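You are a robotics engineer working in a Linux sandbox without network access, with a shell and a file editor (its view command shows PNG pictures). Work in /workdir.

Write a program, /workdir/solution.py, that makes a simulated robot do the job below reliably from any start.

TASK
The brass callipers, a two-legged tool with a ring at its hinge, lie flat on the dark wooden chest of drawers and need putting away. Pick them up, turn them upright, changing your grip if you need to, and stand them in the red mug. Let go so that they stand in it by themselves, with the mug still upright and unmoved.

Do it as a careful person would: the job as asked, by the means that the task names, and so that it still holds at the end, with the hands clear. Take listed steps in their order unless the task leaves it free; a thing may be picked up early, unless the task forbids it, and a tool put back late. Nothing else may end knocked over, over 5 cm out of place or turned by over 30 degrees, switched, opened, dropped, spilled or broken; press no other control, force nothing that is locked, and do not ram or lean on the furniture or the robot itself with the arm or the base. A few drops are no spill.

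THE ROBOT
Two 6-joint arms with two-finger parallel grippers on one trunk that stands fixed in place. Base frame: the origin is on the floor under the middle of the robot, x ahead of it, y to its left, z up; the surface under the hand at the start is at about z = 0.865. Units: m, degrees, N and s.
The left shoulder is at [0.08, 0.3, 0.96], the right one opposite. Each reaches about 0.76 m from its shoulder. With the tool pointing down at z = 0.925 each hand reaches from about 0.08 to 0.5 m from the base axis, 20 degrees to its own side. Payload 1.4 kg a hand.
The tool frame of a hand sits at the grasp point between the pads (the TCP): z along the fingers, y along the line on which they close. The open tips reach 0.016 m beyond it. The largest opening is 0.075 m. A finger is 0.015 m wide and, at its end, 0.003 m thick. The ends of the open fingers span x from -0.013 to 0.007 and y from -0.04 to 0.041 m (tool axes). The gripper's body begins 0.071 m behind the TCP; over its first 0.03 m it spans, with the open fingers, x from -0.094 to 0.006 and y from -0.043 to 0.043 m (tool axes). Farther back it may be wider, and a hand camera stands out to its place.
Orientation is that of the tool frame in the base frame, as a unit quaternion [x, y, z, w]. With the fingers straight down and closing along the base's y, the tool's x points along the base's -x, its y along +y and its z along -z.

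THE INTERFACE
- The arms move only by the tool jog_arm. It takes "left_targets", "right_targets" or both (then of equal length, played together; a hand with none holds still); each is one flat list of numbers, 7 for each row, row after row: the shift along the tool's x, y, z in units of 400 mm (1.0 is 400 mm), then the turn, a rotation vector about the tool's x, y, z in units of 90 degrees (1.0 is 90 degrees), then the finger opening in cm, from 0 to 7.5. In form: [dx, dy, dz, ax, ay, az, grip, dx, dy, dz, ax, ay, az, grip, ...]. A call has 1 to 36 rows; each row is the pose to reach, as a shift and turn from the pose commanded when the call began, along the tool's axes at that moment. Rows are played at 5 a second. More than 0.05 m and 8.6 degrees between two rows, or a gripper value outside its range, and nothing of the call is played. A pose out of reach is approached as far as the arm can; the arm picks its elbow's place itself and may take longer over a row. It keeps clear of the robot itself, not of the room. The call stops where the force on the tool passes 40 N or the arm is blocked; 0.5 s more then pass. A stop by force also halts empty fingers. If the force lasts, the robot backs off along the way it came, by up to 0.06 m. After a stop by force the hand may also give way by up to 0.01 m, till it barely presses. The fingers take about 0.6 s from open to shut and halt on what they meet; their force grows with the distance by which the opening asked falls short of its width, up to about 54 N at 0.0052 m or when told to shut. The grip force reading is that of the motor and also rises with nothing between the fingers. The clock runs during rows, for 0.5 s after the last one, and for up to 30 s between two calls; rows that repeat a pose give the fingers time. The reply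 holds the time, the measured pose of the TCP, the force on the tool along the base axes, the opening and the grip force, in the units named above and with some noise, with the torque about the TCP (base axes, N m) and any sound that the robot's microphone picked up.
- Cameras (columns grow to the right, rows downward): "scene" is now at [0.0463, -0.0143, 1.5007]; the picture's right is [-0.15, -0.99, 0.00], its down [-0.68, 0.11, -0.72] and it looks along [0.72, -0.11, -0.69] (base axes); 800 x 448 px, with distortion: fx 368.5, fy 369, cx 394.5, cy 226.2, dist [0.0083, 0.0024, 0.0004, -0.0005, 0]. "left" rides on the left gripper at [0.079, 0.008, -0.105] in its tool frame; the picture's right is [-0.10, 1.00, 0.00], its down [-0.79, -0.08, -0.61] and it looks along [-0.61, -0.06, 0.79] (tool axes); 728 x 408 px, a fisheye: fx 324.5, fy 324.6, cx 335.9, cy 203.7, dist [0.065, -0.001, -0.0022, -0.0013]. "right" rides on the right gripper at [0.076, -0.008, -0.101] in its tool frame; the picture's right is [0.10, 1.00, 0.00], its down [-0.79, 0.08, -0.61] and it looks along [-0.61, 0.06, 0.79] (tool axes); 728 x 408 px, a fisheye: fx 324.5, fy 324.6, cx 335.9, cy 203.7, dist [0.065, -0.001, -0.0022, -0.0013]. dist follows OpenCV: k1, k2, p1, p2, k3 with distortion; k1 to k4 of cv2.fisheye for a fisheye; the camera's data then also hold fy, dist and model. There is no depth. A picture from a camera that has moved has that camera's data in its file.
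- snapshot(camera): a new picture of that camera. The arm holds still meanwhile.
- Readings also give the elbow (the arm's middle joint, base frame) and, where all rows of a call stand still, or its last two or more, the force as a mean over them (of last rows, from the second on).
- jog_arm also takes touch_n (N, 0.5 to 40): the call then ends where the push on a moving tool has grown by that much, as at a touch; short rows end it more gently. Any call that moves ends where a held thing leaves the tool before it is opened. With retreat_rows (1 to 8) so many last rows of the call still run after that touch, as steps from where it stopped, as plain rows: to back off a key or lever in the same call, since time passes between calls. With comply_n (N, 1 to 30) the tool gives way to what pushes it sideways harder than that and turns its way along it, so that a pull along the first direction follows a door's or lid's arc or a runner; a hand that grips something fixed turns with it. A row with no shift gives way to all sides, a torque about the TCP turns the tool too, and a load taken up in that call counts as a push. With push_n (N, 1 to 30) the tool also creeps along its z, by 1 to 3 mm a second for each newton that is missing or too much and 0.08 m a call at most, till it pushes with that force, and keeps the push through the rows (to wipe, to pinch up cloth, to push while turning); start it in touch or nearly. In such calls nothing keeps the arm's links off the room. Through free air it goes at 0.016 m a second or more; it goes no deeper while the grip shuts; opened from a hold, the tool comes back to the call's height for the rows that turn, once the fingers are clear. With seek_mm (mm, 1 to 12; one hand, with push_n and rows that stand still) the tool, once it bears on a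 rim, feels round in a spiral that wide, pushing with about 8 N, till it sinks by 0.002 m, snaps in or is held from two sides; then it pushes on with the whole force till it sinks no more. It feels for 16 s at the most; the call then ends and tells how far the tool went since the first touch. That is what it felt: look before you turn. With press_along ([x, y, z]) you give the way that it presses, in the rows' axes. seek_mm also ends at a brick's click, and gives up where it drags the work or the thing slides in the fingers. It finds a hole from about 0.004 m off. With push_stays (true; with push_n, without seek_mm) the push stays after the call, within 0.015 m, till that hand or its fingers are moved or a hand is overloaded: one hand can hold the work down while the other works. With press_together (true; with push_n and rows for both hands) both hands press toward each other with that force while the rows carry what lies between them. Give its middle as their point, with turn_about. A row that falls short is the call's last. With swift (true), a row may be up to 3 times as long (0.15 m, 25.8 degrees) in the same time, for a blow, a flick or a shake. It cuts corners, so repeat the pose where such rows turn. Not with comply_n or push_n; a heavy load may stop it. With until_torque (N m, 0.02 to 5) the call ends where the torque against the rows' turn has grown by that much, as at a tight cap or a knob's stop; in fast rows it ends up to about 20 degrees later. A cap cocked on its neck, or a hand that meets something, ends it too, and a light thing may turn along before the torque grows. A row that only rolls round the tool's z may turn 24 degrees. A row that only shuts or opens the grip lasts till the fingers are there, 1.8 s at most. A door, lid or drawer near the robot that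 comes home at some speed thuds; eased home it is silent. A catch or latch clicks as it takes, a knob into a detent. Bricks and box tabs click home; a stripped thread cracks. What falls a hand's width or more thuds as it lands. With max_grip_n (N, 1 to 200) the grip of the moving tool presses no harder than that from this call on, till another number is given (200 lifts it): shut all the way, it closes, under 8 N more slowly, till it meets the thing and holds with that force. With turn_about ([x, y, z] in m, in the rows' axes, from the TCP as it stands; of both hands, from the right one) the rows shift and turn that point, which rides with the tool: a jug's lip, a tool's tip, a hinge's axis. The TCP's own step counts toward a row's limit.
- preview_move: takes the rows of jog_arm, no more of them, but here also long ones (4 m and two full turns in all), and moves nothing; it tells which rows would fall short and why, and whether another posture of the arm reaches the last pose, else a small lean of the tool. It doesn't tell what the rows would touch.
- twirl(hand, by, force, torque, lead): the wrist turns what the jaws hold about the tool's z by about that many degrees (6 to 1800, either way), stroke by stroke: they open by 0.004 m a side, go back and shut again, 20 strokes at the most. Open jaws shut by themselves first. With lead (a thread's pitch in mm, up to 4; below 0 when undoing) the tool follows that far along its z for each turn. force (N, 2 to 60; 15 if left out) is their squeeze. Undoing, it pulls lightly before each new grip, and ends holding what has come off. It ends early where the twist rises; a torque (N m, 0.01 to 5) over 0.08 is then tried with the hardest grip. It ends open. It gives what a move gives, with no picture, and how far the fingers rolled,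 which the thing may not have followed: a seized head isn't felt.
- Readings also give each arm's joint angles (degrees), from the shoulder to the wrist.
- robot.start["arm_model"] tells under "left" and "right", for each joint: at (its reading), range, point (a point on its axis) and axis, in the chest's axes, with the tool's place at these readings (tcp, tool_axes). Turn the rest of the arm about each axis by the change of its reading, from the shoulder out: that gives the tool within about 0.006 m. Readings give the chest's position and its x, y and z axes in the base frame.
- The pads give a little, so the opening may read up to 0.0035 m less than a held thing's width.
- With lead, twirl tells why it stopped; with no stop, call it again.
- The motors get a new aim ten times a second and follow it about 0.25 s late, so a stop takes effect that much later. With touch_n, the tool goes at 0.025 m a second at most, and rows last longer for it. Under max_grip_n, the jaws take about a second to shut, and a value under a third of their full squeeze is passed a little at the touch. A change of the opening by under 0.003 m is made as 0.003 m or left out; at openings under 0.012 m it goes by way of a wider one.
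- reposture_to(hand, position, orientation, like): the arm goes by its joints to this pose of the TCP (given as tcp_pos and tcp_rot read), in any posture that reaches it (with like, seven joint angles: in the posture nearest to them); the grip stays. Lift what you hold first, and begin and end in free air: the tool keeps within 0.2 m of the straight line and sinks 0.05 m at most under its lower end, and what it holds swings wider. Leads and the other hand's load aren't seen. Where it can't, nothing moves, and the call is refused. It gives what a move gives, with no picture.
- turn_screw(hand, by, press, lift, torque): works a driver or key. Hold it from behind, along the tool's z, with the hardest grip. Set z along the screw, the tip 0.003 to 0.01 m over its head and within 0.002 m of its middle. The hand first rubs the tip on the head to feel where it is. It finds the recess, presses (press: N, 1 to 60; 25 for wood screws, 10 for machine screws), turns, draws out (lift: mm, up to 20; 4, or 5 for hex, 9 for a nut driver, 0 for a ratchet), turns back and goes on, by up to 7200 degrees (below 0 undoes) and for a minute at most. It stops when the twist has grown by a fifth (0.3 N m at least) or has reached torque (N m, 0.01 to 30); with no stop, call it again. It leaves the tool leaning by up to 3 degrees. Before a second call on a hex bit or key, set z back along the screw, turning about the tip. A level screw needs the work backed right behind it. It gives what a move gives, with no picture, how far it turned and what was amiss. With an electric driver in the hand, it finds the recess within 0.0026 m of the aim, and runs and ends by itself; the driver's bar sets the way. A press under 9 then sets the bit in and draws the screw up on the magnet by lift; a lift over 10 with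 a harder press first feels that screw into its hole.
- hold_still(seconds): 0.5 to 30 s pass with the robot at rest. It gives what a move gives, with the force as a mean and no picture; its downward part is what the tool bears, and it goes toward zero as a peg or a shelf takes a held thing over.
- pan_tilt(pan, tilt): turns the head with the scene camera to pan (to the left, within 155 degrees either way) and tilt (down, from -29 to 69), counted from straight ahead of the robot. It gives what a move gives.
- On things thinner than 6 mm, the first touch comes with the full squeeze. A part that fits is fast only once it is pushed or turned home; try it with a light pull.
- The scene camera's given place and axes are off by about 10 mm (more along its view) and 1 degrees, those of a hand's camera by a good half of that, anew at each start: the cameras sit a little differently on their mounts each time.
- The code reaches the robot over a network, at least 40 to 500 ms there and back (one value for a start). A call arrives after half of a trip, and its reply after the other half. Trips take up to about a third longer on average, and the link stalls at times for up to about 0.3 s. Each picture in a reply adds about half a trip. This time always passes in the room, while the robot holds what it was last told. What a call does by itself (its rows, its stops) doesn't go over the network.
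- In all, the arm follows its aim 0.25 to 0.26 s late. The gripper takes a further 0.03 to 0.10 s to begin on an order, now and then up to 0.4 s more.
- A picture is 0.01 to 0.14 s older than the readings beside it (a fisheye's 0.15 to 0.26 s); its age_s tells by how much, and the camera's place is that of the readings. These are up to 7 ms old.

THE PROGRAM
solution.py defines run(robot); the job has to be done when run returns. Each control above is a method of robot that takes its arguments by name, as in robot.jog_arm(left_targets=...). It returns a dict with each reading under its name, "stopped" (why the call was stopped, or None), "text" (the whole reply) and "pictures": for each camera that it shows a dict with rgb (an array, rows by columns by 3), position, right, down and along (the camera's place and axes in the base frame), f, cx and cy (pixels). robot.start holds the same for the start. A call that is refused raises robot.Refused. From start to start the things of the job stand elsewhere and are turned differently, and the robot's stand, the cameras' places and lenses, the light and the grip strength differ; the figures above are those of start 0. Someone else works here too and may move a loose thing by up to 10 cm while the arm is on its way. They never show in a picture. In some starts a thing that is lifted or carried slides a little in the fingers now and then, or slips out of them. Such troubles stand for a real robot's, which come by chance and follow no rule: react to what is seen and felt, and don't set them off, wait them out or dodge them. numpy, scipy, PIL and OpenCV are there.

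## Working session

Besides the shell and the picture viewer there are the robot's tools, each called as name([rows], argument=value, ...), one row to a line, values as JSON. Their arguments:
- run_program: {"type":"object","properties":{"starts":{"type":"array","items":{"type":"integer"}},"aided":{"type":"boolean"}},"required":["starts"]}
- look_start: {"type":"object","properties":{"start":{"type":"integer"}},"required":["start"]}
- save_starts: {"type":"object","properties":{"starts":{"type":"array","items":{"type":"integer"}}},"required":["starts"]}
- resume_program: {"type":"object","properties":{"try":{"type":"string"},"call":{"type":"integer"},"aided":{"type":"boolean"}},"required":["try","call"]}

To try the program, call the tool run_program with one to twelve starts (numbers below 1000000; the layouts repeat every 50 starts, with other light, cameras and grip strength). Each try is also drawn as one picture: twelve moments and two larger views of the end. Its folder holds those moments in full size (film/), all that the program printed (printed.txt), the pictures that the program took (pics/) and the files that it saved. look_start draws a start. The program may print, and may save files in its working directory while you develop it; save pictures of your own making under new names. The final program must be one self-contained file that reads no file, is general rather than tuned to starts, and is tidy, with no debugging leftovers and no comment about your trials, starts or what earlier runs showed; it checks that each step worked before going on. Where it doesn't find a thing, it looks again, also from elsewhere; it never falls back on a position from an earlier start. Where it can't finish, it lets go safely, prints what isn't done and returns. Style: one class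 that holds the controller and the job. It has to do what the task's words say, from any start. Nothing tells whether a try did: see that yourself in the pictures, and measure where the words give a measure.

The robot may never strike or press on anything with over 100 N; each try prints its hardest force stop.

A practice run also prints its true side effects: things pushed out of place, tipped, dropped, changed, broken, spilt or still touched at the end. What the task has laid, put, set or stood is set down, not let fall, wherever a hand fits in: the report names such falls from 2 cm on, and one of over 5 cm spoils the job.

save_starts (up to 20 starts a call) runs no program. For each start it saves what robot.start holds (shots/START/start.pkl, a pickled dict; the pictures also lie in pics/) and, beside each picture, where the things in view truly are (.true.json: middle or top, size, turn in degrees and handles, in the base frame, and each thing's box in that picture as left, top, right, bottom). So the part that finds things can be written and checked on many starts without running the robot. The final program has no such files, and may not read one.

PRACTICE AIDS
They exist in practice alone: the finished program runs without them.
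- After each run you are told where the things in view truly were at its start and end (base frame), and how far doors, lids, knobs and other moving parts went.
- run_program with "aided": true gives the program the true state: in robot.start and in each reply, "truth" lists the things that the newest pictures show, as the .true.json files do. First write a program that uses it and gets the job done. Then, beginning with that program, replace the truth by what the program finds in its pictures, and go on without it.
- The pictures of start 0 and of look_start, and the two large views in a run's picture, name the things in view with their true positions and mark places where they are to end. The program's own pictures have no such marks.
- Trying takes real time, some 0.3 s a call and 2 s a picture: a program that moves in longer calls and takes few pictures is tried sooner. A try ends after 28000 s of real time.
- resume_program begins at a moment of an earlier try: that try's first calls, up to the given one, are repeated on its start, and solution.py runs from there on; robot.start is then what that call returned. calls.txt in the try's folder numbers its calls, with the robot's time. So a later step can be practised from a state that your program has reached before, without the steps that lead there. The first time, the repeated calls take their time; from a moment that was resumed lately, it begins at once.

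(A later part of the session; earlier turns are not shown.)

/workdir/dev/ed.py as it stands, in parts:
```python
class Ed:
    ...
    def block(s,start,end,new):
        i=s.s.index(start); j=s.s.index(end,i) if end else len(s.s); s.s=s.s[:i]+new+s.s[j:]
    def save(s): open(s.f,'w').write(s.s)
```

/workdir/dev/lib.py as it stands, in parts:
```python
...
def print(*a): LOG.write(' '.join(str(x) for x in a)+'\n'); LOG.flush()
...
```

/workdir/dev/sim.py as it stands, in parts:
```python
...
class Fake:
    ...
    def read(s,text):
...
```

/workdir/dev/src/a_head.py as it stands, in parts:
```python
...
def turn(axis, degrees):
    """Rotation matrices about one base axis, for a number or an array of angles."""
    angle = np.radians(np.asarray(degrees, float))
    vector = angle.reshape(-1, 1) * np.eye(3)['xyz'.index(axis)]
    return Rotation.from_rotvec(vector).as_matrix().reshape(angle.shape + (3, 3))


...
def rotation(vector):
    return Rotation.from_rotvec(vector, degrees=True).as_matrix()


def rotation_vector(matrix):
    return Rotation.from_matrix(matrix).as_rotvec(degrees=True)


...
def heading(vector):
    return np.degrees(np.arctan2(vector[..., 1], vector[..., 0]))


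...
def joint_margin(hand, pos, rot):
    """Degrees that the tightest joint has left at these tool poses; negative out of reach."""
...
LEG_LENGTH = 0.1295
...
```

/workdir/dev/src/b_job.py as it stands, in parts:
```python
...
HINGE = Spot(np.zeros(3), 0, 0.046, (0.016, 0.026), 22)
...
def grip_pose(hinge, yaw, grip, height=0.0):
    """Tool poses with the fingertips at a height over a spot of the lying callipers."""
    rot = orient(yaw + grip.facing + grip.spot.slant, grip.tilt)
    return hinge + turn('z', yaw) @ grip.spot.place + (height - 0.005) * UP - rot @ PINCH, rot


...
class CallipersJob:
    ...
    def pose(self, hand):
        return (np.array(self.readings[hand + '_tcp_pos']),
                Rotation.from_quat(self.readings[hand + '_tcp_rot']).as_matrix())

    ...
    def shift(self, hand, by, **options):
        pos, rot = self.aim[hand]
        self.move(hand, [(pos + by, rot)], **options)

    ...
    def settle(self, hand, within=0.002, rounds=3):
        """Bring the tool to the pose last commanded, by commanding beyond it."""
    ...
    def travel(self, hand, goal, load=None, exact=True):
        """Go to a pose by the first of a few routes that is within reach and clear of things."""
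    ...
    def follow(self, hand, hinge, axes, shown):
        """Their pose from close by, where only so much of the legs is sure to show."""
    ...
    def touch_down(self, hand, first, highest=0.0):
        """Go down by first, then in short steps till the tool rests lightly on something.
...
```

```bash
cd /workdir; cat dev/src/c_dev.py dev/build.sh dev/brief.sh dev/ed.py dev/sim2.sh; ls runs | tail -40; cat runs/022_start172/log.txt | cut -c1-260 | head -90
```

```text
# ======== development harness
import pickle, traceback, time
_LOG = open('log.txt', 'w'); _KEEP = []
def _fmt(x):
    if isinstance(x, np.ndarray):
        return str(np.round(x * 1000, 1).tolist()) + 'mm' if abs(x).max() < 0.1 else str(np.round(x, 4 if abs(x).max() < 1.6 else 1).tolist())
    if isinstance(x, (float, np.floating)): return '%.3f' % x
    if isinstance(x, (list, tuple)): return '(' + ', '.join(_fmt(y) for y in x) + ')'
    return str(x)
def _log(*a): _LOG.write(' '.join(_fmt(x) for x in a) + '\n'); _LOG.flush()
CallipersJob.log = staticmethod(_log)
CallipersJob.keep = staticmethod(lambda tag, data: _KEEP.append((tag, data)))
class _Proxy:
    def __init__(s, robot): s.r = robot; s.start = robot.start; s.n = 0; s.last = robot.start; s.Refused = robot.Refused; s.job = None
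    def __getattr__(s, name):
        def call(**kw):
            r = getattr(s.r, name)(**kw); s.n += 1
            if name == 'snapshot':
                _KEEP.append(('snap', dict(n=s.n, camera=kw['camera'], picture=r['pictures'][kw['camera']], truth=r.get('truth'), state={k: v for k, v in s.last.items() if k not in ('pictures', 'text', 'truth')})))
                t = {x['name']: x for x in r.get('truth') or []}; c = t.get('brass map callipers'); m = t.get('red mug')
                _log('#%d snap' % s.n, kw['camera'], c and '%s y%d t%d' % (c['centre'], c['yaw'], c['tilt']), m and str(m['top'][:2]))
            else:
                s.last = r
                if name != 'jog_arm': _log('#%d' % s.n, name, kw)
            return r
        return call
_move = CallipersJob.move
def _logged_move(self, hand, path, *a, **kw):
    try: _move(self, hand, path, *a, **kw)
    finally:
        r = self.readings; p, R = self.pose(hand); g, G = path[-1]
        extra = [l for l in r['text'].split('\n') if not l.startswith(('time', 'left_', 'right_', 'chest', 'head', 'truth')) and 'joints allow' not in l]
        _log('#%d' % self.robot.n, 't%.0f' % r['time'], hand[0], 'at %d %d %.1f' % tuple(p * 1000), 'lag %.0f %.0f %.0f' % tuple((p - g) * 1000), 'r%.1f' % np.linalg.norm(rotation_vector(R @ G.T)), 'g%.1f' % (1000 * self.gap(hand)), str(extra)[:200] if extra else '')
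CallipersJob.move = _logged_move
def run(robot):
    t0 = time.process_time()
    try: CallipersJob(_Proxy(robot)).run()
    except Exception: _log(traceback.format_exc()); print(traceback.format_exc()[-600:])
    finally:
        _log('cpu', time.process_time() - t0); pickle.dump(_KEEP, open('keep.pkl', 'wb'))
#!/bin/bash
cd /workdir
if [ "$1" = final ]; then cat dev/src/a_head.py dev/src/b_job.py | grep -v '# DEV$' > solution.py
else cat dev/src/a_head.py dev/src/b_job.py dev/src/c_dev.py > solution.py; fi
python3 -m py_compile solution.py && wc -l solution.py
#!/bin/bash
for d in /workdir/runs/$1*; do echo "== ${d##*/}"; awk '/^SETBACK|^TROUBLE|Error/{print substr($0,1,100)} /^plan/{printf "plan%s%s ",$2,$3} /^miss/{printf "m%s%s ",$2,$3} /^aim/{printf "a%s%s%s ",$2,$3,$4} /^floor/{printf "fl%s ",$2} /^standing/{if($2>0.25)printf "st%s ",$2} END{print ""}' $d/log.txt; done
class Ed:
    def __init__(s,f): s.f='/workdir/dev/src/'+f; s.s=open(s.f).read()
    def sub(s,a,b):
        assert s.s.count(a)==1,(s.s.count(a),a); s.s=s.s.replace(a,b)
    def block(s,start,end,new):
        i=s.s.index(start); j=s.s.index(end,i) if end else len(s.s); s.s=s.s[:i]+new+s.s[j:]
    def save(s): open(s.f,'w').write(s.s)
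#!/bin/bash
cd /workdir; python3 dev/sim.py $1 "range($2,$3,2)" > /tmp/a.txt 2>&1 & python3 dev/sim.py $1 "range($2+1,$3,2)" > /tmp/b.txt 2>&1; wait; cat /tmp/a.txt /tmp/b.txt > /tmp/sim_$1.txt
018_start24
018_start25
018_start26
018_start27
018_start29
018_start3
019_start50
019_start52
019_start54
019_start57
019_start62
019_start66
019_start68
019_start71
020_start101
020_start103
020_start105
020_start108
020_start109
020_start110
020_start113
020_start115
020_start117
020_start122
020_start125
020_start127
021_start1
021_start103
021_start109
021_start110
021_start113
021_start122
021_start16
021_start20
021_start24
021_start5
022_start151
022_start155
022_start163
022_start172
#1 t2 l at 395 303 929.3 lag -3 1 -6 r1.0 g75.1 
#2 t4 l at 253 359 988.9 lag 3 -0 -1 r0.5 g75.1 
#3 t5 r at 397 -302 927.9 lag -2 1 -7 r0.9 g75.1 
#4 t7 r at 250 -360 989.1 lag 1 -1 -1 r0.6 g75.1 
#5 pan_tilt {'pan': 0, 'tilt': 55}
#6 snap scene [0.623, -0.07, 0.872] y-90 t88 None
edge 0.406 shelf [0.536, 0.248]
mug 0.830 [0.4614, 0.1996, 0.865] [-95.4, -19.6, 0.0]mm (0.589, 0.717)
standing 0.420 0.322
lying 0.480 [0.6608, -0.0604, 0.87] 0.304 0.912
plan 3.000 (right, [-75.0, -17.5, 0.0]mm, 0, 26) [[0.6608, -0.0604], [0.6608, -0.0604], [0.5108, -0.1354]] [0.3044, 0.3044] edge 0.406
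#7 t17 r at 522 -62 972.4 lag 2 -1 -2 r0.5 g34.2 
#8 snap scene [0.623, -0.07, 0.872] y-90 t88 None
mug 0.830 [0.4614, 0.1999, 0.865] [-51.1, -21.4, 0.0]mm (0.605, 0.711)
#9 snap right [0.623, -0.07, 0.872] y-90 t88 [0.464, 0.196]
mount [-6.4, -10.7, 2.4]mm
inspect 0.740 [0.685, -0.0529, 0.8818] [0.0, -4.3, 1.2] 0.933
agree [17.1, 6.6, -0.0]mm 1.205
#10 t21 r at 252 -361 992.4 lag 2 -2 2 r0.2 g34.2 
#11 snap scene [0.623, -0.07, 0.872] y-90 t88 [0.464, 0.196]
lying 0.490 [0.6611, -0.0605, 0.87] 0.195 0.912
#12 t25 r at 519 -65 975.2 lag 0 -4 1 r0.4 g34.2 
#13 snap scene [0.623, -0.07, 0.872] y-90 t88 [0.464, 0.196]
mug 0.830 [0.4616, 0.1998, 0.865] [-67.2, -20.7, 0.0]mm (0.586, 0.724)
#14 snap right [0.623, -0.07, 0.872] y-90 t88 [0.464, 0.196]
inspect 0.750 [0.6847, -0.0524, 0.8822] [-0.7, -4.5, 1.1] 0.946
agree [16.1, 8.4, -0.0]mm 1.134
plan 4.592 (right, [-75.0, 17.5, 0.0]mm, 0, 38) [[0.6769, -0.052], [0.6769, -0.052], [0.5119, -0.142]] [0.3, 60.3] edge 0.422
#15 t29 r at 587 -36 900.4 lag -3 -3 13 r0.5 g34.2 ['stops so far: 1, the hardest at 40 N', 'stopped in row 4 (right hand): the force on the tool passed its limit at 40 N (the readings are from after the stop); the commanded pose is now the measured o
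SETBACK stopped in row 4 (right hand): the force on the tool passed its limit at 40 N (the readings are from after the stop); the commanded pose is now the measured one
#16 t30 r at 586 -37 934.1 lag -1 -1 -1 r0.1 g34.2 ['stops so far: 1, the hardest at 40 N']
#17 t34 r at 253 -361 991.2 lag 3 -2 1 r0.7 g34.2 ['stops so far: 1, the hardest at 40 N']
#18 snap scene [0.623, -0.07, 0.872] y-90 t88 [0.464, 0.196]
edge 0.423 shelf [0.553, 0.256]
mug 0.840 [0.4778, 0.2083, 0.865] [-73.9, -23.0, 0.0]mm (0.587, 0.697)
standing 0.424 0.345
lying 0.500 [0.6769, -0.0522, 0.87] 0.189 0.924
plan 4.403 (right, [-75.0, 17.5, 0.0]mm, 0, 38) [[0.6769, -0.0522], [0.6769, -0.0522], [0.5119, -0.1422]] [0.2, 60.2] edge 0.423
#19 t40 r at 513 -52 988.0 lag -3 0 1 r0.2 g34.2 ['stops so far: 1, the hardest at 40 N']
#20 snap scene [0.623, -0.07, 0.872] y-90 t88 [0.464, 0.196]
mug 0.840 [0.4776, 0.208, 0.865] [-68.7, -22.1, 0.0]mm (0.595, 0.722)
#21 snap right [0.623, -0.07, 0.872] y-90 t88 [0.464, 0.196]
inspect 0.740 [0.6868, -0.0533, 0.8828] [-0.5, -4.5, 1.0] 0.933
agree [1.2, -0.8, -0.0]mm 1.002
#22 t42 r at 586 -31 894.7 lag -6 3 7 r1.1 g34.2 ['stops so far: 1, the hardest at 40 N']
#23 t43 r at 588 -31 894.6 lag -9 5 13 r1.7 g34.2 ['stops so far: 1, the hardest at 40 N']
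#24 t44 r at 588 -32 893.9 lag -12 8 18 r2.4 g34.2 ['stops so far: 1, the hardest at 40 N']
#25 t45 r at 588 -32 893.6 lag -14 10 24 r2.8 g34.2 ['stops so far: 1, the hardest at 40 N']
#26 snap right [0.623, -0.07, 0.872] y-90 t88 None
follow 0.250 [0.6719, -0.0652, 0.8822] [-6.2, -12.8, 12.7]mm [-1.4458, -0.3723, -1.5076] 0.677
#27 t46 r at 588 -33 893.5 lag -12 22 23 r3.0 g34.2 ['stops so far: 1, the hardest at 40 N']
#28 t48 r at 588 -34 894.0 lag -13 22 15 r3.1 g34.5 ['stops so far: 1, the hardest at 40 N']
#29 t49 r at 588 -33 893.6 lag -12 22 19 r3.2 g34.2 ['stops so far: 1, the hardest at 40 N']
#30 t50 r at 595 -53 895.3 lag -5 2 7 r0.9 g34.2 ['stops so far: 1, the hardest at 40 N']
#31 t52 r at 597 -53 894.8 lag -3 2 6 r0.5 g7.8 ['stops so far: 1, the hardest at 40 N']
#32 t58 r at 462 -203 891.7 lag 8 4 3 r1.9 g7.8 ['stops so far: 1, the hardest at 40 N']
#33 t59 r at 454 -207 891.5 lag 8 3 3 r1.6 g7.8 ['stops so far: 1, the hardest at 40 N']
#34 t60 r at 452 -207 891.5 lag 1 1 1 r0.8 g7.8 ['stops so far: 1, the hardest at 40 N']
#35 t61 r at 450 -206 891.3 lag -1 2 1 r0.7 g27.8 ['stops so far: 1, the hardest at 40 N']
#36 t62 r at 446 -208 910.9 lag -5 0 -10 r1.6 g27.8 ['stops so far: 1, the hardest at 40 N']
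#37 t64 r at 447 -208 935.0 lag -4 -0 -10 r1.8 g27.8 ['stops so far: 1, the hardest at 40 N']
#38 t66 r at 249 -357 986.7 lag -0 2 -3 r1.3 g27.8 ['stops so far: 1, the hardest at 40 N']
#39 snap scene [0.479, -0.193, 0.87] y-31 t90 None
edge 0.424 shelf [0.554, 0.256]
mug 0.830 [0.4787, 0.2072, 0.865] [-88.1, -22.9, 0.0]mm (0.595, 0.715)
standing 0.432 0.338
lying 0.580 [0.5145, -0.1463, 0.87] 59.644 0.898
#40 t70 r at 458 -236 937.0 lag -4 -1 -3 r0.9 g45.8 ['stops so far: 1, the hardest at 40 N']
#41 snap scene [0.482, -0.14, 0.87] y-26 t90 None
mug 0.840 [0.4788, 0.2073, 0.865] [-73.8, -20.4, 0.0]mm (0.587, 0.729)
#42 snap right [0.485, -0.105, 0.87] y-25 t90 None
inspect 0.300 [0.5024, -0.0666, 0.8692] [-1.3, -0.1, 7.1] 0.641
agree [-8.4, 79.2, 0.0]mm 7.085
#43 t73 r at 252 -360 988.3 lag 2 -1 -2 r1.2 g45.8 ['stops so far: 1, the hardest at 40 N']
#44 snap scene [0.485, -0.105, 0.87] y-25 t90 None
lying 0.570 [0.517, -0.0578, 0.87] 65.681 0.903
SETBACK the callipers have been moved
#45 snap scene [0.485, -0.105, 0.87] y-25 t90 None
edge 0.424 shelf [0.554, 0.256]
mug 0.830 [0.4787, 0.2074, 0.865] [-68.7, -6.1, -0.0]mm (0.591, 0.709)
standing 0.430 0.337
lying 0.570 [0.5167, -0.0583, 0.87] 65.718 0.894
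plan 1.135 (right, [-75.0, -17.5, 0.0]mm, 0, 6) [[0.5167, -0.0583], [0.5167, -0.0583], [0.4867, -0.0883]] [65.7, 75.7] edge 0.424
#46 t80 r at 471 -153 938.9 lag -2 -1 -1 r0.7 g32.8 ['stops so far: 1, the hardest at 40 N']
#47 snap scene [0.485, -0.105, 0.87] y-25 t90 None
mug 0.840 [0.4789, 0.2073, 0.865] [-67.2, 2.2, -0.0]mm (0.599, 0.728)
#48 snap right [0.485, -0.105, 0.87] y-25 t90 None
inspect 0.780 [0.5034, -0.0591, 0.873] [-0.2, -2.1, 1.3] 0.967
agree [-15.1, -0.9, 0.0]mm 1.295
plan 1.585 (right, [-75.0, 17.5, 0.0]mm, 0, 6) [[0.5017, -0.0592], [0.5017, -0.0592], [0.5017, -0.1192]] [65.7, 65.7] edge 0.409
```

```bash
cd /workdir; cat > dev/hov.py <<'E'
import re,glob,sys,numpy as np
rows=[]
for d in sorted(glob.glob('runs/0*')):
    if int(d[5:8])<int(sys.argv[1]): continue
    try: L=open(d+'/log.txt').read().split('\n')
    except Exception: continue
    plan=None
    for i,l in enumerate(L):
        if l.startswith('plan'): plan=re.search(r'\((\w+), \[(.*?)\]mm, (\d+), (\d+)\)',l).groups()
        if l.startswith('lying'): plan_l=plan; 
        if l.startswith('standing'): plan=None
        if l.startswith('inspect'): insp=l
        if l.startswith('follow'):
            # previous motion
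            j=i-1
            while not re.match(r'#\d+ t',L[j]): j-=1
            m=re.search(r'at (-?\d+) (-?\d+) ([\d.]+) lag (\S+) (\S+) (\S+)',L[j]); z0=float(m[3]); lag=float(m[6])
            k=i+1; zs=[]
            while k<len(L) and re.match(r'#\d+ t',L[k]):
                m=re.search(r'at (-?\d+) (-?\d+) ([\d.]+) lag (\S+) (\S+) (\S+) r\S+ g([\d.]+)',L[k])
                if float(m[7])<27: break
                zs.append(float(m[3])); k+=1
            if len(zs)<3: continue
            dz=float(re.findall(r'\[(.*?)\]mm',l)[0].split(',')[2]) if ']mm' in l else 0
            pitch=re.findall(r'\[(.*?)\]',insp)[1]
            rows.append((d[5:],plan and (plan[0][0],plan[1],plan[2],plan[3]),z0-min(zs),lag,dz,pitch))
leg=[r for r in rows if r[1] and r[1][1].startswith('-')]; hin=[r for r in rows if r not in leg]
for name,R in (('leg',leg),('hinge',hin)):
    m=np.array([r[2] for r in R]); print(name,len(m),np.percentile(m,[0,5,25,50,75,95,100]).round(1))
for r in sorted(leg,key=lambda r:r[2])[:14]: print(r)
print()
for r in sorted(hin,key=lambda r:r[2])[:6]: print(r)
E
python3 dev/hov.py 15; grep -l "passed its limit" runs/0*/log.txt
```

```text
runs/021_start113/log.txt
runs/022_start172/log.txtTraceback (most recent call last):
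  File "/workdir/dev/hov.py", line 24, in <module>
    dz=float(re.findall(r'\[(.*?)\]mm',l)[0].split(',')[2]) if ']mm' in l else 0
       ~~~~~^^^^^^^^^^^^^^^^^^^^^^^^^^^^^^^^^^^^^^^^^^^^^^^
ValueError: could not convert string to float: ' 0.8727] [-9.5'
```

```bash
cd /workdir; grep -n -E "^aim|^#[0-9]+ t[0-9]+ [lr]|^TROUBLE|^SETBACK" runs/022_start155/log.txt | cut -c1-170 | sed -n '/aim/,$p' | head -90
```

```text
172:aim [-1.5, -5.8, 50.4]mm error [6.0, -0.2, -8.9]mm lean [0.0495, 0.1922, 0.9801]
173:#108 t186 r at 519 161 1116.2 lag 3 0 -15 r2.4 g20.6 
174:#109 t187 r at 517 161 1114.7 lag 4 0 -17 r2.5 g20.6 
178:#112 t188 l at 344 99 1051.9 lag -0 0 -1 r0.3 g74.9 
182:#114 t190 l at 379 225 1079.1 lag 0 -0 -1 r0.9 g74.9 
186:aim [-6.0, 13.4, 12.7]mm error [-6.2, -6.4, -15.9]mm lean [0.0735, 0.2097, 0.975]
187:#116 t192 r at 526 164 1135.0 lag -1 0 -3 r1.0 g20.6 
188:#117 t193 r at 530 164 1136.2 lag -2 0 -2 r0.8 g20.6 
194:#120 t194 l at 379 225 1079.2 lag 0 -0 -1 r1.0 g74.9 
198:#122 t196 l at 345 98 1052.3 lag 1 -0 -1 r0.3 g74.9 
202:aim [10.1, -10.1, 41.6]mm error [3.9, 2.3, -8.1]mm lean [0.0494, 0.1933, 0.9799]
203:#124 t198 r at 522 158 1116.0 lag 1 3 -15 r2.2 g20.6 
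204:#125 t199 r at 520 158 1112.6 lag 3 2 -18 r2.7 g20.6 
205:#126 t200 r at 519 158 1113.4 lag 3 2 -17 r2.7 g20.6 
209:#129 t201 l at 345 98 1052.5 lag 1 -0 -1 r0.4 g74.9 
213:#131 t203 l at 379 226 1077.9 lag 0 1 -2 r0.7 g74.9 
217:aim [-5.5, 9.3, 16.3]mm error [-3.5, -3.2, -11.0]mm lean [0.0757, 0.2114, 0.9745]
218:#133 t205 r at 524 159 1134.0 lag -2 -1 1 r0.4 g20.6 
219:#134 t206 r at 527 160 1130.3 lag -3 1 -3 r1.0 g20.6 
220:#135 t207 r at 529 160 1130.9 lag -3 1 -2 r0.9 g20.6 
226:#138 t208 l at 379 226 1078.2 lag 0 1 -2 r0.7 g74.9 
230:#140 t210 l at 344 100 1052.0 lag 0 1 -1 r0.2 g74.9 
234:aim [6.0, -9.5, 34.9]mm error [4.1, 2.4, -9.5]mm lean [0.0505, 0.1922, 0.9801]
235:#142 t212 r at 523 158 1112.7 lag 3 3 -19 r3.0 g20.6 
236:#143 t212 r at 519 156 1116.4 lag 3 0 -16 r2.4 g20.6 
240:#146 t214 l at 345 100 1052.3 lag 1 1 -1 r0.2 g74.9 
244:#148 t216 l at 379 226 1078.9 lag 0 1 -1 r0.5 g74.9 
248:aim [-2.6, 0.9, 24.5]mm error [4.4, -0.5, -5.7]mm lean [0.0714, 0.2079, 0.9755]
249:TROUBLE injected -0.024
250:#150 t218 r at 539 155 1134.3 lag -2 1 -3 r1.1 g20.6 
251:#151 t219 r at 543 154 1136.1 lag -2 1 -2 r0.8 g20.6 
252:#152 t220 r at 546 155 1115.5 lag -0 2 -10 r2.0 g20.6 
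253:#153 t221 r at 546 155 1092.3 lag 2 3 -21 r3.3 g20.6 
254:#154 t222 r at 543 154 1097.6 lag 2 2 -16 r2.5 g20.6 
255:#155 t223 r at 543 155 1084.3 lag 1 3 -17 r2.6 g20.6 
256:#156 t224 r at 544 154 1074.1 lag 1 3 -16 r2.5 g20.6 
257:#157 t225 r at 544 154 1062.4 lag 1 3 -15 r2.6 g20.6 
261:#159 t227 l at 349 84 1052.0 lag 1 0 -1 r0.1 g74.9 
264:TROUBLE legs not seen inside
265:#161 t228 l at 361 103 1079.8 lag 1 1 -0 r0.9 g74.9 
268:TROUBLE legs not seen inside
269:TROUBLE not in
270:#163 t231 r at 542 151 1159.3 lag -1 0 -3 r1.0 g20.6 
273:#165 t233 l at 251 359 991.7 lag 2 -0 2 r1.0 g74.9 
274:#166 t234 r at 524 158 1135.2 lag 4 -0 -11 r1.6 g20.6 
281:#169 t237 l at 376 229 1078.5 lag -2 3 -1 r1.0 g74.9 
285:#171 t239 l at 345 98 1051.6 lag 1 -0 -1 r0.3 g74.9 
289:aim [0.6, -6.8, 37.8]mm error [5.7, -0.6, -11.0]mm lean [0.0595, 0.2031, 0.9773]
290:#173 t240 r at 518 160 1115.5 lag 3 1 -18 r2.5 g20.6 
294:#176 t242 l at 345 98 1051.7 lag 1 -0 -1 r0.2 g74.9 
298:#178 t244 l at 379 226 1079.1 lag 1 0 -1 r0.9 g74.9 
302:aim [-4.6, 9.1, 18.7]mm error [-2.8, -4.0, -10.7]mm lean [0.0718, 0.2118, 0.9747]
303:#180 t245 r at 523 161 1135.8 lag -1 -1 3 r0.2 g20.6 
304:#181 t246 r at 526 162 1129.2 lag -2 1 -4 r0.8 g20.6 
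305:#182 t247 r at 528 162 1131.1 lag -2 1 -2 r0.8 g20.6 
311:#185 t249 l at 379 226 1079.4 lag 1 1 -1 r0.9 g74.9 
315:#187 t251 l at 345 99 1052.6 lag 1 0 -0 r0.6 g74.9 
319:aim [7.4, -8.2, 36.3]mm error [3.8, 2.0, -8.3]mm lean [0.0478, 0.1934, 0.98]
320:#189 t252 r at 522 158 1108.9 lag 2 3 -22 r3.0 g20.6 
321:#190 t253 r at 518 157 1116.4 lag 2 1 -15 r2.2 g20.6 
325:#193 t254 l at 345 98 1052.8 lag 1 0 -0 r0.6 g74.9 
329:#195 t257 l at 379 226 1078.4 lag 1 1 -2 r0.5 g74.9 
333:aim [-7.6, 10.7, 16.0]mm error [-5.3, -4.3, -14.1]mm lean [0.0675, 0.2083, 0.9757]
334:#197 t258 r at 526 161 1137.5 lag -2 0 1 r0.3 g20.6 
335:#198 t259 r at 529 162 1134.0 lag -2 1 -2 r0.7 g20.6 
341:#201 t260 l at 379 226 1078.6 lag 1 1 -1 r0.6 g74.9 
345:#203 t262 l at 344 99 1052.6 lag 0 0 -0 r0.4 g74.9 
349:aim [8.5, -10.5, 38.6]mm error [4.8, 2.6, -8.9]mm lean [0.0464, 0.1946, 0.9798]
350:#205 t264 r at 521 157 1110.3 lag 3 3 -21 r3.0 g20.6 
351:#206 t265 r at 517 157 1116.0 lag 2 1 -16 r2.3 g20.6 
355:#209 t266 l at 344 99 1052.7 lag 1 0 -0 r0.4 g74.9 
359:#211 t268 l at 379 226 1079.2 lag 0 0 -1 r1.0 g74.9 
363:aim [-6.1, 8.5, 20.9]mm error [-1.9, -2.5, -8.9]mm lean [0.0684, 0.2093, 0.9755]
364:#213 t270 r at 522 159 1131.5 lag -2 -1 0 r0.3 g20.6 
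365:#214 t270 r at 526 160 1127.0 lag -2 1 -4 r0.9 g20.6 
371:#217 t272 l at 379 226 1079.3 lag 0 0 -1 r1.0 g74.9 
375:#219 t274 l at 344 98 1052.5 lag 1 -0 -1 r0.2 g74.9 
379:aim [0.1, 0.7, 27.5]mm error [-4.4, -1.2, -13.0]mm lean [0.0499, 0.1952, 0.9795]
380:#221 t275 r at 527 160 1115.0 lag -1 1 -4 r1.4 g20.6 
381:#222 t276 r at 527 160 1097.5 lag -1 2 -10 r1.9 g20.6 
382:#223 t277 r at 528 160 1080.4 lag 0 3 -15 r2.3 g20.6 
383:#224 t278 r at 527 159 1066.8 lag 1 2 -17 r2.6 g20.6 
387:#226 t280 l at 314 72 1065.7 lag 1 1 -2 r0.1 g74.9 
390:#228 t281 r at 526 158 1049.2 lag -0 1 -9 r1.8 g20.6 
391:#229 t282 r at 525 158 1039.0 lag -2 0 3 r0.8 g20.6 
392:#230 t283 r at 525 160 1026.1 lag -3 1 1 r1.2 g20.6 
393:#231 t284 r at 525 160 1023.6 lag -3 1 3 r1.1 g20.6 
394:#232 t285 r at 525 160 1018.9 lag -3 1 2 r1.3 g20.6 
395:#233 t286 r at 525 160 1014.1 lag -3 1 1 r1.2 g20.6 
396:#234 t287 r at 525 160 1011.6 lag -3 1 3 r1.2 g20.6 
```

```bash
cd /workdir; sed -n '160,250p;358,384p' runs/022_start155/log.txt | grep -v "^mug\|^posts" | cut -c1-150; grep -n "passed its limit" -B8 -A3 runs/021_start113/log.txt | cut -c1-200 | head -30; ls runs/022_start155
```

```text
gripped [1.6, -0.2, 1.2]mm [0.658, -0.7445, -1.0213] 0.460
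#103 snap scene [0.527, 0.159, 1.102] y-11 t11 None
held scene [-0.4, -0.3, -7.1]mm [-0.1664, 0.071, -0.01] 0.565
#104 t182 l at 376 228 1078.2 lag -3 3 -2 r1.0 g74.9 
#105 snap left [0.527, 0.159, 1.102] y-11 t11 [0.518, 0.141]
held left [3.2, 1.2, -9.1]mm [-0.2, -0.1, 2.2] 0.667
#106 t184 l at 344 99 1051.7 lag -0 1 -1 r0.2 g74.9 
#107 snap left [0.526, 0.159, 1.102] y-11 t11 [0.518, 0.141]
held left [2.0, -1.6, -9.3]mm [0.9, 0.3, 3.3] 0.717
aim [-1.5, -5.8, 50.4]mm error [6.0, -0.2, -8.9]mm lean [0.0495, 0.1922, 0.9801]
#108 t186 r at 519 161 1116.2 lag 3 0 -15 r2.4 g20.6 
#109 t187 r at 517 161 1114.7 lag 4 0 -17 r2.5 g20.6 
#110 snap right [0.521, 0.164, 1.069] y-11 t13 [0.518, 0.141]
gripped [1.7, -0.1, 1.3]mm [0.7323, -0.8476, -1.1004] 0.466
#111 snap scene [0.521, 0.164, 1.069] y-11 t13 [0.518, 0.141]
#112 t188 l at 344 99 1051.9 lag -0 0 -1 r0.3 g74.9 
#113 snap left [0.521, 0.164, 1.069] y-11 t13 [0.518, 0.141]
held left [2.0, -0.8, -0.9]mm [0.4, 0.3, 3.0] 0.711
#114 t190 l at 379 225 1079.1 lag 0 -0 -1 r0.9 g74.9 
#115 snap left [0.521, 0.164, 1.069] y-11 t13 [0.518, 0.141]
held left [-8.7, -11.2, -18.2]mm [-3.8, 1.1, -6.0] 0.634
aim [-6.0, 13.4, 12.7]mm error [-6.2, -6.4, -15.9]mm lean [0.0735, 0.2097, 0.975]
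#116 t192 r at 526 164 1135.0 lag -1 0 -3 r1.0 g20.6 
#117 t193 r at 530 164 1136.2 lag -2 0 -2 r0.8 g20.6 
#118 snap right [0.533, 0.17, 1.092] y-10 t11 [0.518, 0.141]
gripped [1.3, -0.2, 1.0]mm [0.7691, -1.0178, -1.144] 0.474
#119 snap scene [0.533, 0.17, 1.092] y-10 t11 [0.518, 0.141]
held scene [-1.4, 4.9, 6.7]mm [-0.3582, -0.2047, -0.254] 0.522
#120 t194 l at 379 225 1079.2 lag 0 -0 -1 r1.0 g74.9 
#121 snap left [0.533, 0.17, 1.092] y-10 t11 [0.518, 0.141]
held left [6.2, 10.5, 7.6]mm [-0.1, 0.4, 2.0] 0.604
#122 t196 l at 345 98 1052.3 lag 1 -0 -1 r0.3 g74.9 
#123 snap left [0.533, 0.17, 1.092] y-10 t11 [0.518, 0.141]
held left [0.1, 5.7, 9.2]mm [0.7, 0.4, 3.9] 0.657
aim [10.1, -10.1, 41.6]mm error [3.9, 2.3, -8.1]mm lean [0.0494, 0.1933, 0.9799]
#124 t198 r at 522 158 1116.0 lag 1 3 -15 r2.2 g20.6 
#125 t199 r at 520 158 1112.6 lag 3 2 -18 r2.7 g20.6 
#126 t200 r at 519 158 1113.4 lag 3 2 -17 r2.7 g20.6 
#127 snap right [0.522, 0.162, 1.068] y-11 t13 [0.518, 0.141]
gripped [1.9, -0.4, 1.5]mm [0.7623, -0.9278, -1.1435] 0.466
#128 snap scene [0.522, 0.162, 1.068] y-11 t13 [0.518, 0.141]
#129 t201 l at 345 98 1052.5 lag 1 -0 -1 r0.4 g74.9 
#130 snap left [0.522, 0.162, 1.068] y-11 t13 [0.518, 0.141]
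held left [2.1, -2.4, -1.3]mm [0.5, 0.4, 2.7] 0.665
#131 t203 l at 379 226 1077.9 lag 0 1 -2 r0.7 g74.9 
#132 snap left [0.522, 0.162, 1.068] y-11 t13 [0.518, 0.141]
held left [-5.7, -8.2, -9.1]mm [-3.1, 0.2, -7.6] 0.757
aim [-5.5, 9.3, 16.3]mm error [-3.5, -3.2, -11.0]mm lean [0.0757, 0.2114, 0.9745]
#133 t205 r at 524 159 1134.0 lag -2 -1 1 r0.4 g20.6 
#134 t206 r at 527 160 1130.3 lag -3 1 -3 r1.0 g20.6 
#135 t207 r at 529 160 1130.9 lag -3 1 -2 r0.9 g20.6 
#136 snap right [0.532, 0.166, 1.086] y-10 t11 [0.518, 0.141]
gripped [1.7, -0.3, 1.3]mm [0.7152, -0.7981, -1.0624] 0.473
#137 snap scene [0.532, 0.166, 1.086] y-10 t11 [0.518, 0.141]
held scene [-0.4, 3.7, 7.1]mm [-0.3918, -0.4428, -0.3236] 0.530
#138 t208 l at 379 226 1078.2 lag 0 1 -2 r0.7 g74.9 
#139 snap left [0.532, 0.166, 1.086] y-10 t11 [0.518, 0.141]
held left [5.1, 6.5, -0.0]mm [-0.1, 0.3, 2.7] 0.709
#140 t210 l at 344 100 1052.0 lag 0 1 -1 r0.2 g74.9 
#141 snap left [0.532, 0.166, 1.086] y-11 t11 [0.518, 0.141]
held left [0.7, 3.8, 3.4]mm [0.8, 0.3, 4.1] 0.663
aim [6.0, -9.5, 34.9]mm error [4.1, 2.4, -9.5]mm lean [0.0505, 0.1922, 0.9801]
#142 t212 r at 523 158 1112.7 lag 3 3 -19 r3.0 g20.6 
#143 t212 r at 519 156 1116.4 lag 3 0 -16 r2.4 g20.6 
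#144 snap right [0.523, 0.159, 1.071] y-11 t13 [0.518, 0.141]
gripped [1.5, -0.1, 1.2]mm [0.7525, -0.9345, -1.1248] 0.464
#145 snap scene [0.523, 0.159, 1.071] y-11 t13 [0.518, 0.141]
#146 t214 l at 345 100 1052.3 lag 1 1 -1 r0.2 g74.9 
#147 snap left [0.523, 0.159, 1.071] y-11 t13 [0.518, 0.141]
held left [3.2, -2.9, -0.8]mm [0.5, 0.1, 3.2] 0.758
#148 t216 l at 379 226 1078.9 lag 0 1 -1 r0.5 g74.9 
#149 snap left [0.523, 0.159, 1.071] y-11 t13 [0.518, 0.141]
held left [-0.2, -1.9, 6.3]mm [-0.9774, 0.2242, -0.3482] 0.675
aim [-2.6, 0.9, 24.5]mm error [4.4, -0.5, -5.7]mm lean [0.0714, 0.2079, 0.9755]
TROUBLE injected -0.024
#150 t218 r at 539 155 1134.3 lag -2 1 -3 r1.1 g20.6 
held left [2.4, -2.5, -0.5]mm [0.6, 0.3, 2.8] 0.757
#211 t268 l at 379 226 1079.2 lag 0 0 -1 r1.0 g74.9 
#212 snap left [0.521, 0.16, 1.071] y-11 t12 [0.518, 0.141]
held left [-2.6, -8.6, -5.9]mm [-2.7, -1.2, -7.3] 0.707
aim [-6.1, 8.5, 20.9]mm error [-1.9, -2.5, -8.9]mm lean [0.0684, 0.2093, 0.9755]
#213 t270 r at 522 159 1131.5 lag -2 -1 0 r0.3 g20.6 
#214 t270 r at 526 160 1127.0 lag -2 1 -4 r0.9 g20.6 
#215 snap right [0.529, 0.166, 1.082] y-11 t11 [0.518, 0.141]
gripped [1.5, -0.1, 1.1]mm [0.7788, -1.2495, -1.2422] 0.477
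#216 snap scene [0.529, 0.166, 1.082] y-11 t11 [0.518, 0.141]
held scene [0.2, 3.6, 0.4]mm [-0.2785, -0.5512, -0.3595] 0.519
#217 t272 l at 379 226 1079.3 lag 0 0 -1 r1.0 g74.9 
#218 snap left [0.529, 0.166, 1.083] y-11 t11 [0.518, 0.141]
held left [0.2, -2.2, -13.3]mm [-2.6, -0.9, -7.4] 0.721
#219 t274 l at 344 98 1052.5 lag 1 -0 -1 r0.2 g74.9 
#220 snap left [0.529, 0.165, 1.083] y-11 t11 [0.518, 0.141]
held left [1.1, 3.2, 0.1]mm [0.6, 0.2, 3.8] 0.694
aim [0.1, 0.7, 27.5]mm error [-4.4, -1.2, -13.0]mm lean [0.0499, 0.1952, 0.9795]
#221 t275 r at 527 160 1115.0 lag -1 1 -4 r1.4 g20.6 
#222 t276 r at 527 160 1097.5 lag -1 2 -10 r1.9 g20.6 
#223 t277 r at 528 160 1080.4 lag 0 3 -15 r2.3 g20.6 
#224 t278 r at 527 159 1066.8 lag 1 2 -17 r2.6 g20.6 
#225 snap right [0.529, 0.164, 1.021] y-11 t13 [0.518, 0.141]
26-inspect 0.700 [0.6074, -0.1236, 0.8653] [0.5, 1.3, -1.9] 0.929
27-agree [-12.0, -23.3, -0.0]mm -1.924
28-plan 1.638 (right, [-90.0, 20.0, 0.0]mm, 0, 10) [[0.6094, -0.1232], [0.6094, -0.1232], [0.5194, -0.1682]] [97.0, 97.0]mm edge 0.350
29-#15 t40 r at 517 -101 902.8 lag 0 -0 5 r0.7 g34.4 
30-#16 t41 r at 517 -101 897.3 lag -0 -1 4 r0.6 g34.4 
31-#17 snap right [0.573, -0.12, 0.872] y-90 t88 [0.48, 0.121]
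32-follow 0.850 [0.61, -0.128, 0.8671] [0.6, -3.6, -0.6]mm [-0.1007, -0.4335, -0.8565] 0.832
33-#18 t42 r at 519 -102 897.5 lag 1 1 4 r0.7 g34.4 
34:#19 t43 r at 519 -101 884.0 lag 1 2 13 r0.6 g34.4 ['stops so far: 1, the hardest at 40 N', 'stopped in row 3 (right hand): the force on the tool passed its limit at 40 N (the readings are from afte
35:SETBACK stopped in row 3 (right hand): the force on the tool passed its limit at 40 N (the readings are from after the stop); the commanded pose is now the measured one
36-#20 t45 r at 519 -101 928.8 lag 0 0 -6 r0.8 g34.4 ['stops so far: 1, the hardest at 40 N']
37-#21 t48 r at 252 -361 991.2 lag 3 -1 1 r1.0 g34.4 ['stops so far: 1, the hardest at 40 N']
38-#22 snap scene [0.573, -0.12, 0.872] y-90 t88 [0.48, 0.121]
calls.txt
film.png
log.txt
printed.txt
solution.py
```

```bash
cd /workdir; python3 - <<'E'
s=open('dev/hov.py').read()
s=s.replace("""dz=float(re.findall(r'\\[(.*?)\\]mm',l)[0].split(',')[2]) if ']mm' in l else 0""","dz=re.findall(r'\\[(.*?)\\]',l)[1]")
open('dev/hov.py','w').write(s)
E
python3 dev/hov.py 15
```

```text
leg 82 [ 0.1  2.   7.9 11.  14.1 17.6 20.1]
hinge 106 [ 4.7  8.2 14.1 15.9 17.1 18.5 21.9]
('022_start172', ('r', '-75.0, 17.5, 0.0', '0', '38'), 0.10000000000002274, 24.0, '-6.2, -12.8, 12.7', '-0.5, -4.5, 1.0')
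('020_start122', ('r', '-90.0, -20.0, 0.0', '0', '26'), 1.6000000000000227, 9.0, '-2.3, -1.4, 8.6', '1.1, -4.4, 1.5')
('020_start125', ('r', '-75.0, 17.5, 0.0', '0', '34'), 1.7000000000000455, 3.0, '-0.7, -0.8, 9.3', '0.4, -2.8, -1.1')
('021_start122', ('r', '-75.0, 17.5, 0.0', '0', '42'), 1.900000000000091, 30.0, '0.5, -4.4, 5.2', '-0.1, -4.1, 1.2')
('017_start22', ('r', '-75.0, 17.5, 0.0', '0', '38'), 2.0, 27.0, '-3.4, -7.9, 4.4', '-0.1, -4.3, 1.1')
('018_start26', ('r', '-90.0, 20.0, 0.0', '0', '18'), 2.5, -5.0, '2.2, 0.1, 5.4', '0.4, -3.1, 0.3')
('018_start25', ('r', '-75.0, -17.5, 0.0', '0', '26'), 2.8999999999999773, -6.0, '3.2, -2.7, 4.3', '0.9, -1.8, -1.3')
('020_start108', ('r', '-75.0, -17.5, 0.0', '0', '26'), 3.2999999999999545, 6.0, '-0.5, -1.9, 7.4', '0.6, -2.9, 0.1')
('019_start62', ('r', '-75.0, -17.5, 0.0', '0', '30'), 3.5, 5.0, '-1.0, 1.4, 9.5', '0.6, -2.9, -2.5')
('016_start15', ('r', '-75.0, -17.5, 0.0', '0', '30'), 4.100000000000023, -6.0, '1.4, 4.1, 3.6', '-0.0005, -0.0273, -1.5165')
('020_start110', ('l', '-90.0, 20.0, 0.0', '0', '26'), 4.399999999999977, 5.0, '2.5, 2.7, 8.0', '-0.9, -3.1, -1.2')
('016_start8', ('r', '-75.0, -17.5, 0.0', '0', '26'), 4.800000000000068, 3.0, '1.9, -3.3, 6.5', '0.1, -2.2, 0.4')
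('019_start57', ('r', '-75.0, -17.5, 0.0', '0', '22'), 5.5, 3.0, '3.2, 10.9, 2.6', '-0.3, 1.3, 2.0')
('020_start122', ('r', '-90.0, 20.0, 0.0', '0', '14'), 6.0, -5.0, '-2.2, 0.9, 4.2', '0.5, -1.9, 1.6')

('019_start50', None, 4.7000000000000455, -5.0, '-3.3, -1.5, -0.9', '0.2375, 1.0106, 0.8658')
('015_start7', None, 4.899999999999977, 1.0, '8.6, 0.6, 0.6', '-0.6, 3.9, 1.9')
('021_start109', None, 5.5, -8.0, '3.4, 10.9, 0.3', '0.4, 3.4, -2.1')
('021_start20', None, 6.2999999999999545, -6.0, '-5.3, -0.4, 0.7', '-0.1, 3.3, 1.0')
('016_start9', None, 7.199999999999932, -3.0, '0.7, 8.6, 0.6', '0.3, 3.5, -1.5')
('017_start20', None, 7.899999999999977, -7.0, '-5.0, -1.1, 0.7', '-0.6, 3.5, 1.3')
```

```bash
cd /workdir; cp -r dev/src dev/src_v7; python3 - <<'E'
import sys; sys.path.insert(0,'/workdir/dev')
from ed import Ed
e=Ed('b_job.py')
e.block('''        hand, shown = grip.hand, 0.05 if grip.spot is HINGE else LEG_LENGTH''','''            if grip.spot is not HINGE:
                return place, axes''','''        hand = grip.hand
        shown, height = (0.05, 0.017) if grip.spot is HINGE else (LEG_LENGTH, 0.022)
        local_pos, local_rot = grip_pose(-grip.spot.place, 0, grip, height)
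        for _ in range(3):
            level = turn('z', heading(axes[:, 0]))
            spot = place + level @ grip.spot.place
            askew = rotation(np.clip(rotation_vector(axes @ level.T), -3, 3)) @ level
            if joint_margin(hand, spot + askew @ local_pos, askew @ local_rot) > 2:
                level = askew
            self.travel(hand, (spot + level @ local_pos, level @ local_rot))
            self.settle(hand)
            place, axes = self.follow(hand, spot - axes @ grip.spot.place, axes, shown)
            pos = self.pose(hand)[0]
            miss = place + axes @ grip.spot.place + level @ local_pos - pos
            self.shift(hand, miss * [1, 1, 0], exact=False)
            self.log('contact expected', pos[2] - height + max(miss[2], 0))  # DEV
            self.touch_down(hand, self.aim[hand][0][2] - pos[2] + height - max(miss[2], 0) - 0.002)
''')
e.save()
E
sed -n '/def come_down/,/def close_on/p' dev/src/b_job.py; dev/build.sh; cat dev/held_data.py; cat dev/held_cmp.py; ls /tmp/*.pkl; df -h /workdir | tail -1
```

```text
    def come_down(self, grip, place, axes):
        """Set the open fingers on the top astride the spot; gives the callipers' pose there."""
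        hand = grip.hand
        shown, height = (0.05, 0.017) if grip.spot is HINGE else (LEG_LENGTH, 0.022)
        local_pos, local_rot = grip_pose(-grip.spot.place, 0, grip, height)
        for _ in range(3):
            level = turn('z', heading(axes[:, 0]))
            spot = place + level @ grip.spot.place
            askew = rotation(np.clip(rotation_vector(axes @ level.T), -3, 3)) @ level
            if joint_margin(hand, spot + askew @ local_pos, askew @ local_rot) > 2:
                level = askew
            self.travel(hand, (spot + level @ local_pos, level @ local_rot))
            self.settle(hand)
            place, axes = self.follow(hand, spot - axes @ grip.spot.place, axes, shown)
            pos = self.pose(hand)[0]
            miss = place + axes @ grip.spot.place + level @ local_pos - pos
            self.shift(hand, miss * [1, 1, 0], exact=False)
            self.log('contact expected', pos[2] - height + max(miss[2], 0))  # DEV
            self.touch_down(hand, self.aim[hand][0][2] - pos[2] + height - max(miss[2], 0) - 0.002)
            if grip.spot is not HINGE:
                return place, axes
            pos, rot = self.pose(hand)
            place[2] = (pos + rot @ PINCH)[2] + 0.005
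            place, axes = self.follow(hand, place, axes, shown)
            miss = (place - 0.005 * axes[:, 2] - pos) @ rot - PINCH
            self.log('miss', miss)  # DEV
            if abs(miss[0]) < 0.004 and abs(miss[1]) < 0.006:
                return place, axes
            self.rise(hand, 0.02)
        raise Setback('the fingers did not come to the hinge')

    def close_on(self, grip, force):
1422 solution.py
import sys,re; sys.path.insert(0,'/workdir/dev')
from v9 import *
D=[]
for d in sorted(sum([glob.glob('/workdir/runs/'+p+'*') for p in sys.argv[1:]],[])):
    if 'start122' in d and '020' in d: pass
    K=pickle.load(open(d+'/keep.pkl','rb')); H=[l for l in open(d+'/log.txt') if l.startswith('held')]; k=0; T={}; wood={}; grp=0
    for t,x in K:
        if t=='aim': grp+=1
        if t=='snap':
            s=x; T.update({t['name']:t for t in x['truth'] or []})
            w=wood_colour(view_of(s['picture']))
            if w is not None: wood[s['camera']]=w
        if t=='fit' and x[5] is not None:
            cam,p,R,h,ax,mug=x; l=H[k]; k+=1
            a=re.findall(r'\[([^\]]*)\](mm)?',l); dv,rv=[np.array(eval(b))/(1000 if mm else 1) for b,mm in a]
            c,m=T['brass map callipers'],T['red mug']; tax=turn('z',c['yaw']+90)@turn('y',c['tilt']-90)[:,0]
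            true=np.array(c['centre'])-0.095*tax-np.r_[m['top'][:2],TOP]+mug
            if np.linalg.norm(np.r_[m['top'][:2],TOP]-mug)>0.06: continue
            D.append(dict(run=d[-12:],n=s['n'],grp=grp,cam=cam,pic=s['picture'],pos=p,rot=R,wood=wood.get(cam,(80.,45.,15.)),tips=h+ax@TIPS-dv,axes=rotation(rv).T@ax,old=h+ax@TIPS,oldax=ax,share=float(l.split()[-1]),true=true,tax=tax,mug=mug))
pickle.dump(D,open('/tmp/held.pkl','wb')); print(len(D))
import sys; sys.path.insert(0,'/workdir/dev')
from v9 import *
np.set_printoptions(suppress=True,linewidth=150)
D=pickle.load(open('/tmp/held.pkl','rb')); R=pickle.load(open('/tmp/held_new.pkl','rb'))
for name,lo,hi in (('face',0,62),('mid',62,78),('edge',78,91)):
    E=[]
    for x,r in zip(D,R):
        if x['cam']=='scene': continue
        ray=unit(x['true']-x['pos']); ac=unit(np.cross(ray,x['tax'])); up=np.cross(ac,ray)
        ang=np.degrees(np.arcsin(abs(unit(ray*[1,1,0])@x['axes'][:,1])))
        if not lo<=ang<hi: continue
        P=[x['old']]+[k[0] for k in r]
        E.append([(p-x['true'])@up*1000 for p in P]+[(p-x['true'])@ac*1000 for p in P]+[x['share']]+[k[2] for k in r])
    E=np.array(E); print(name,len(E)); print(np.percentile(E,[0,5,50,95,100],axis=0).round(2)); print(E.std(0).round(2))
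/tmp/held_new.pkl
/tmp/inmouth.pkl
/dev/vda        252G  3.6G   78G   5% /
```

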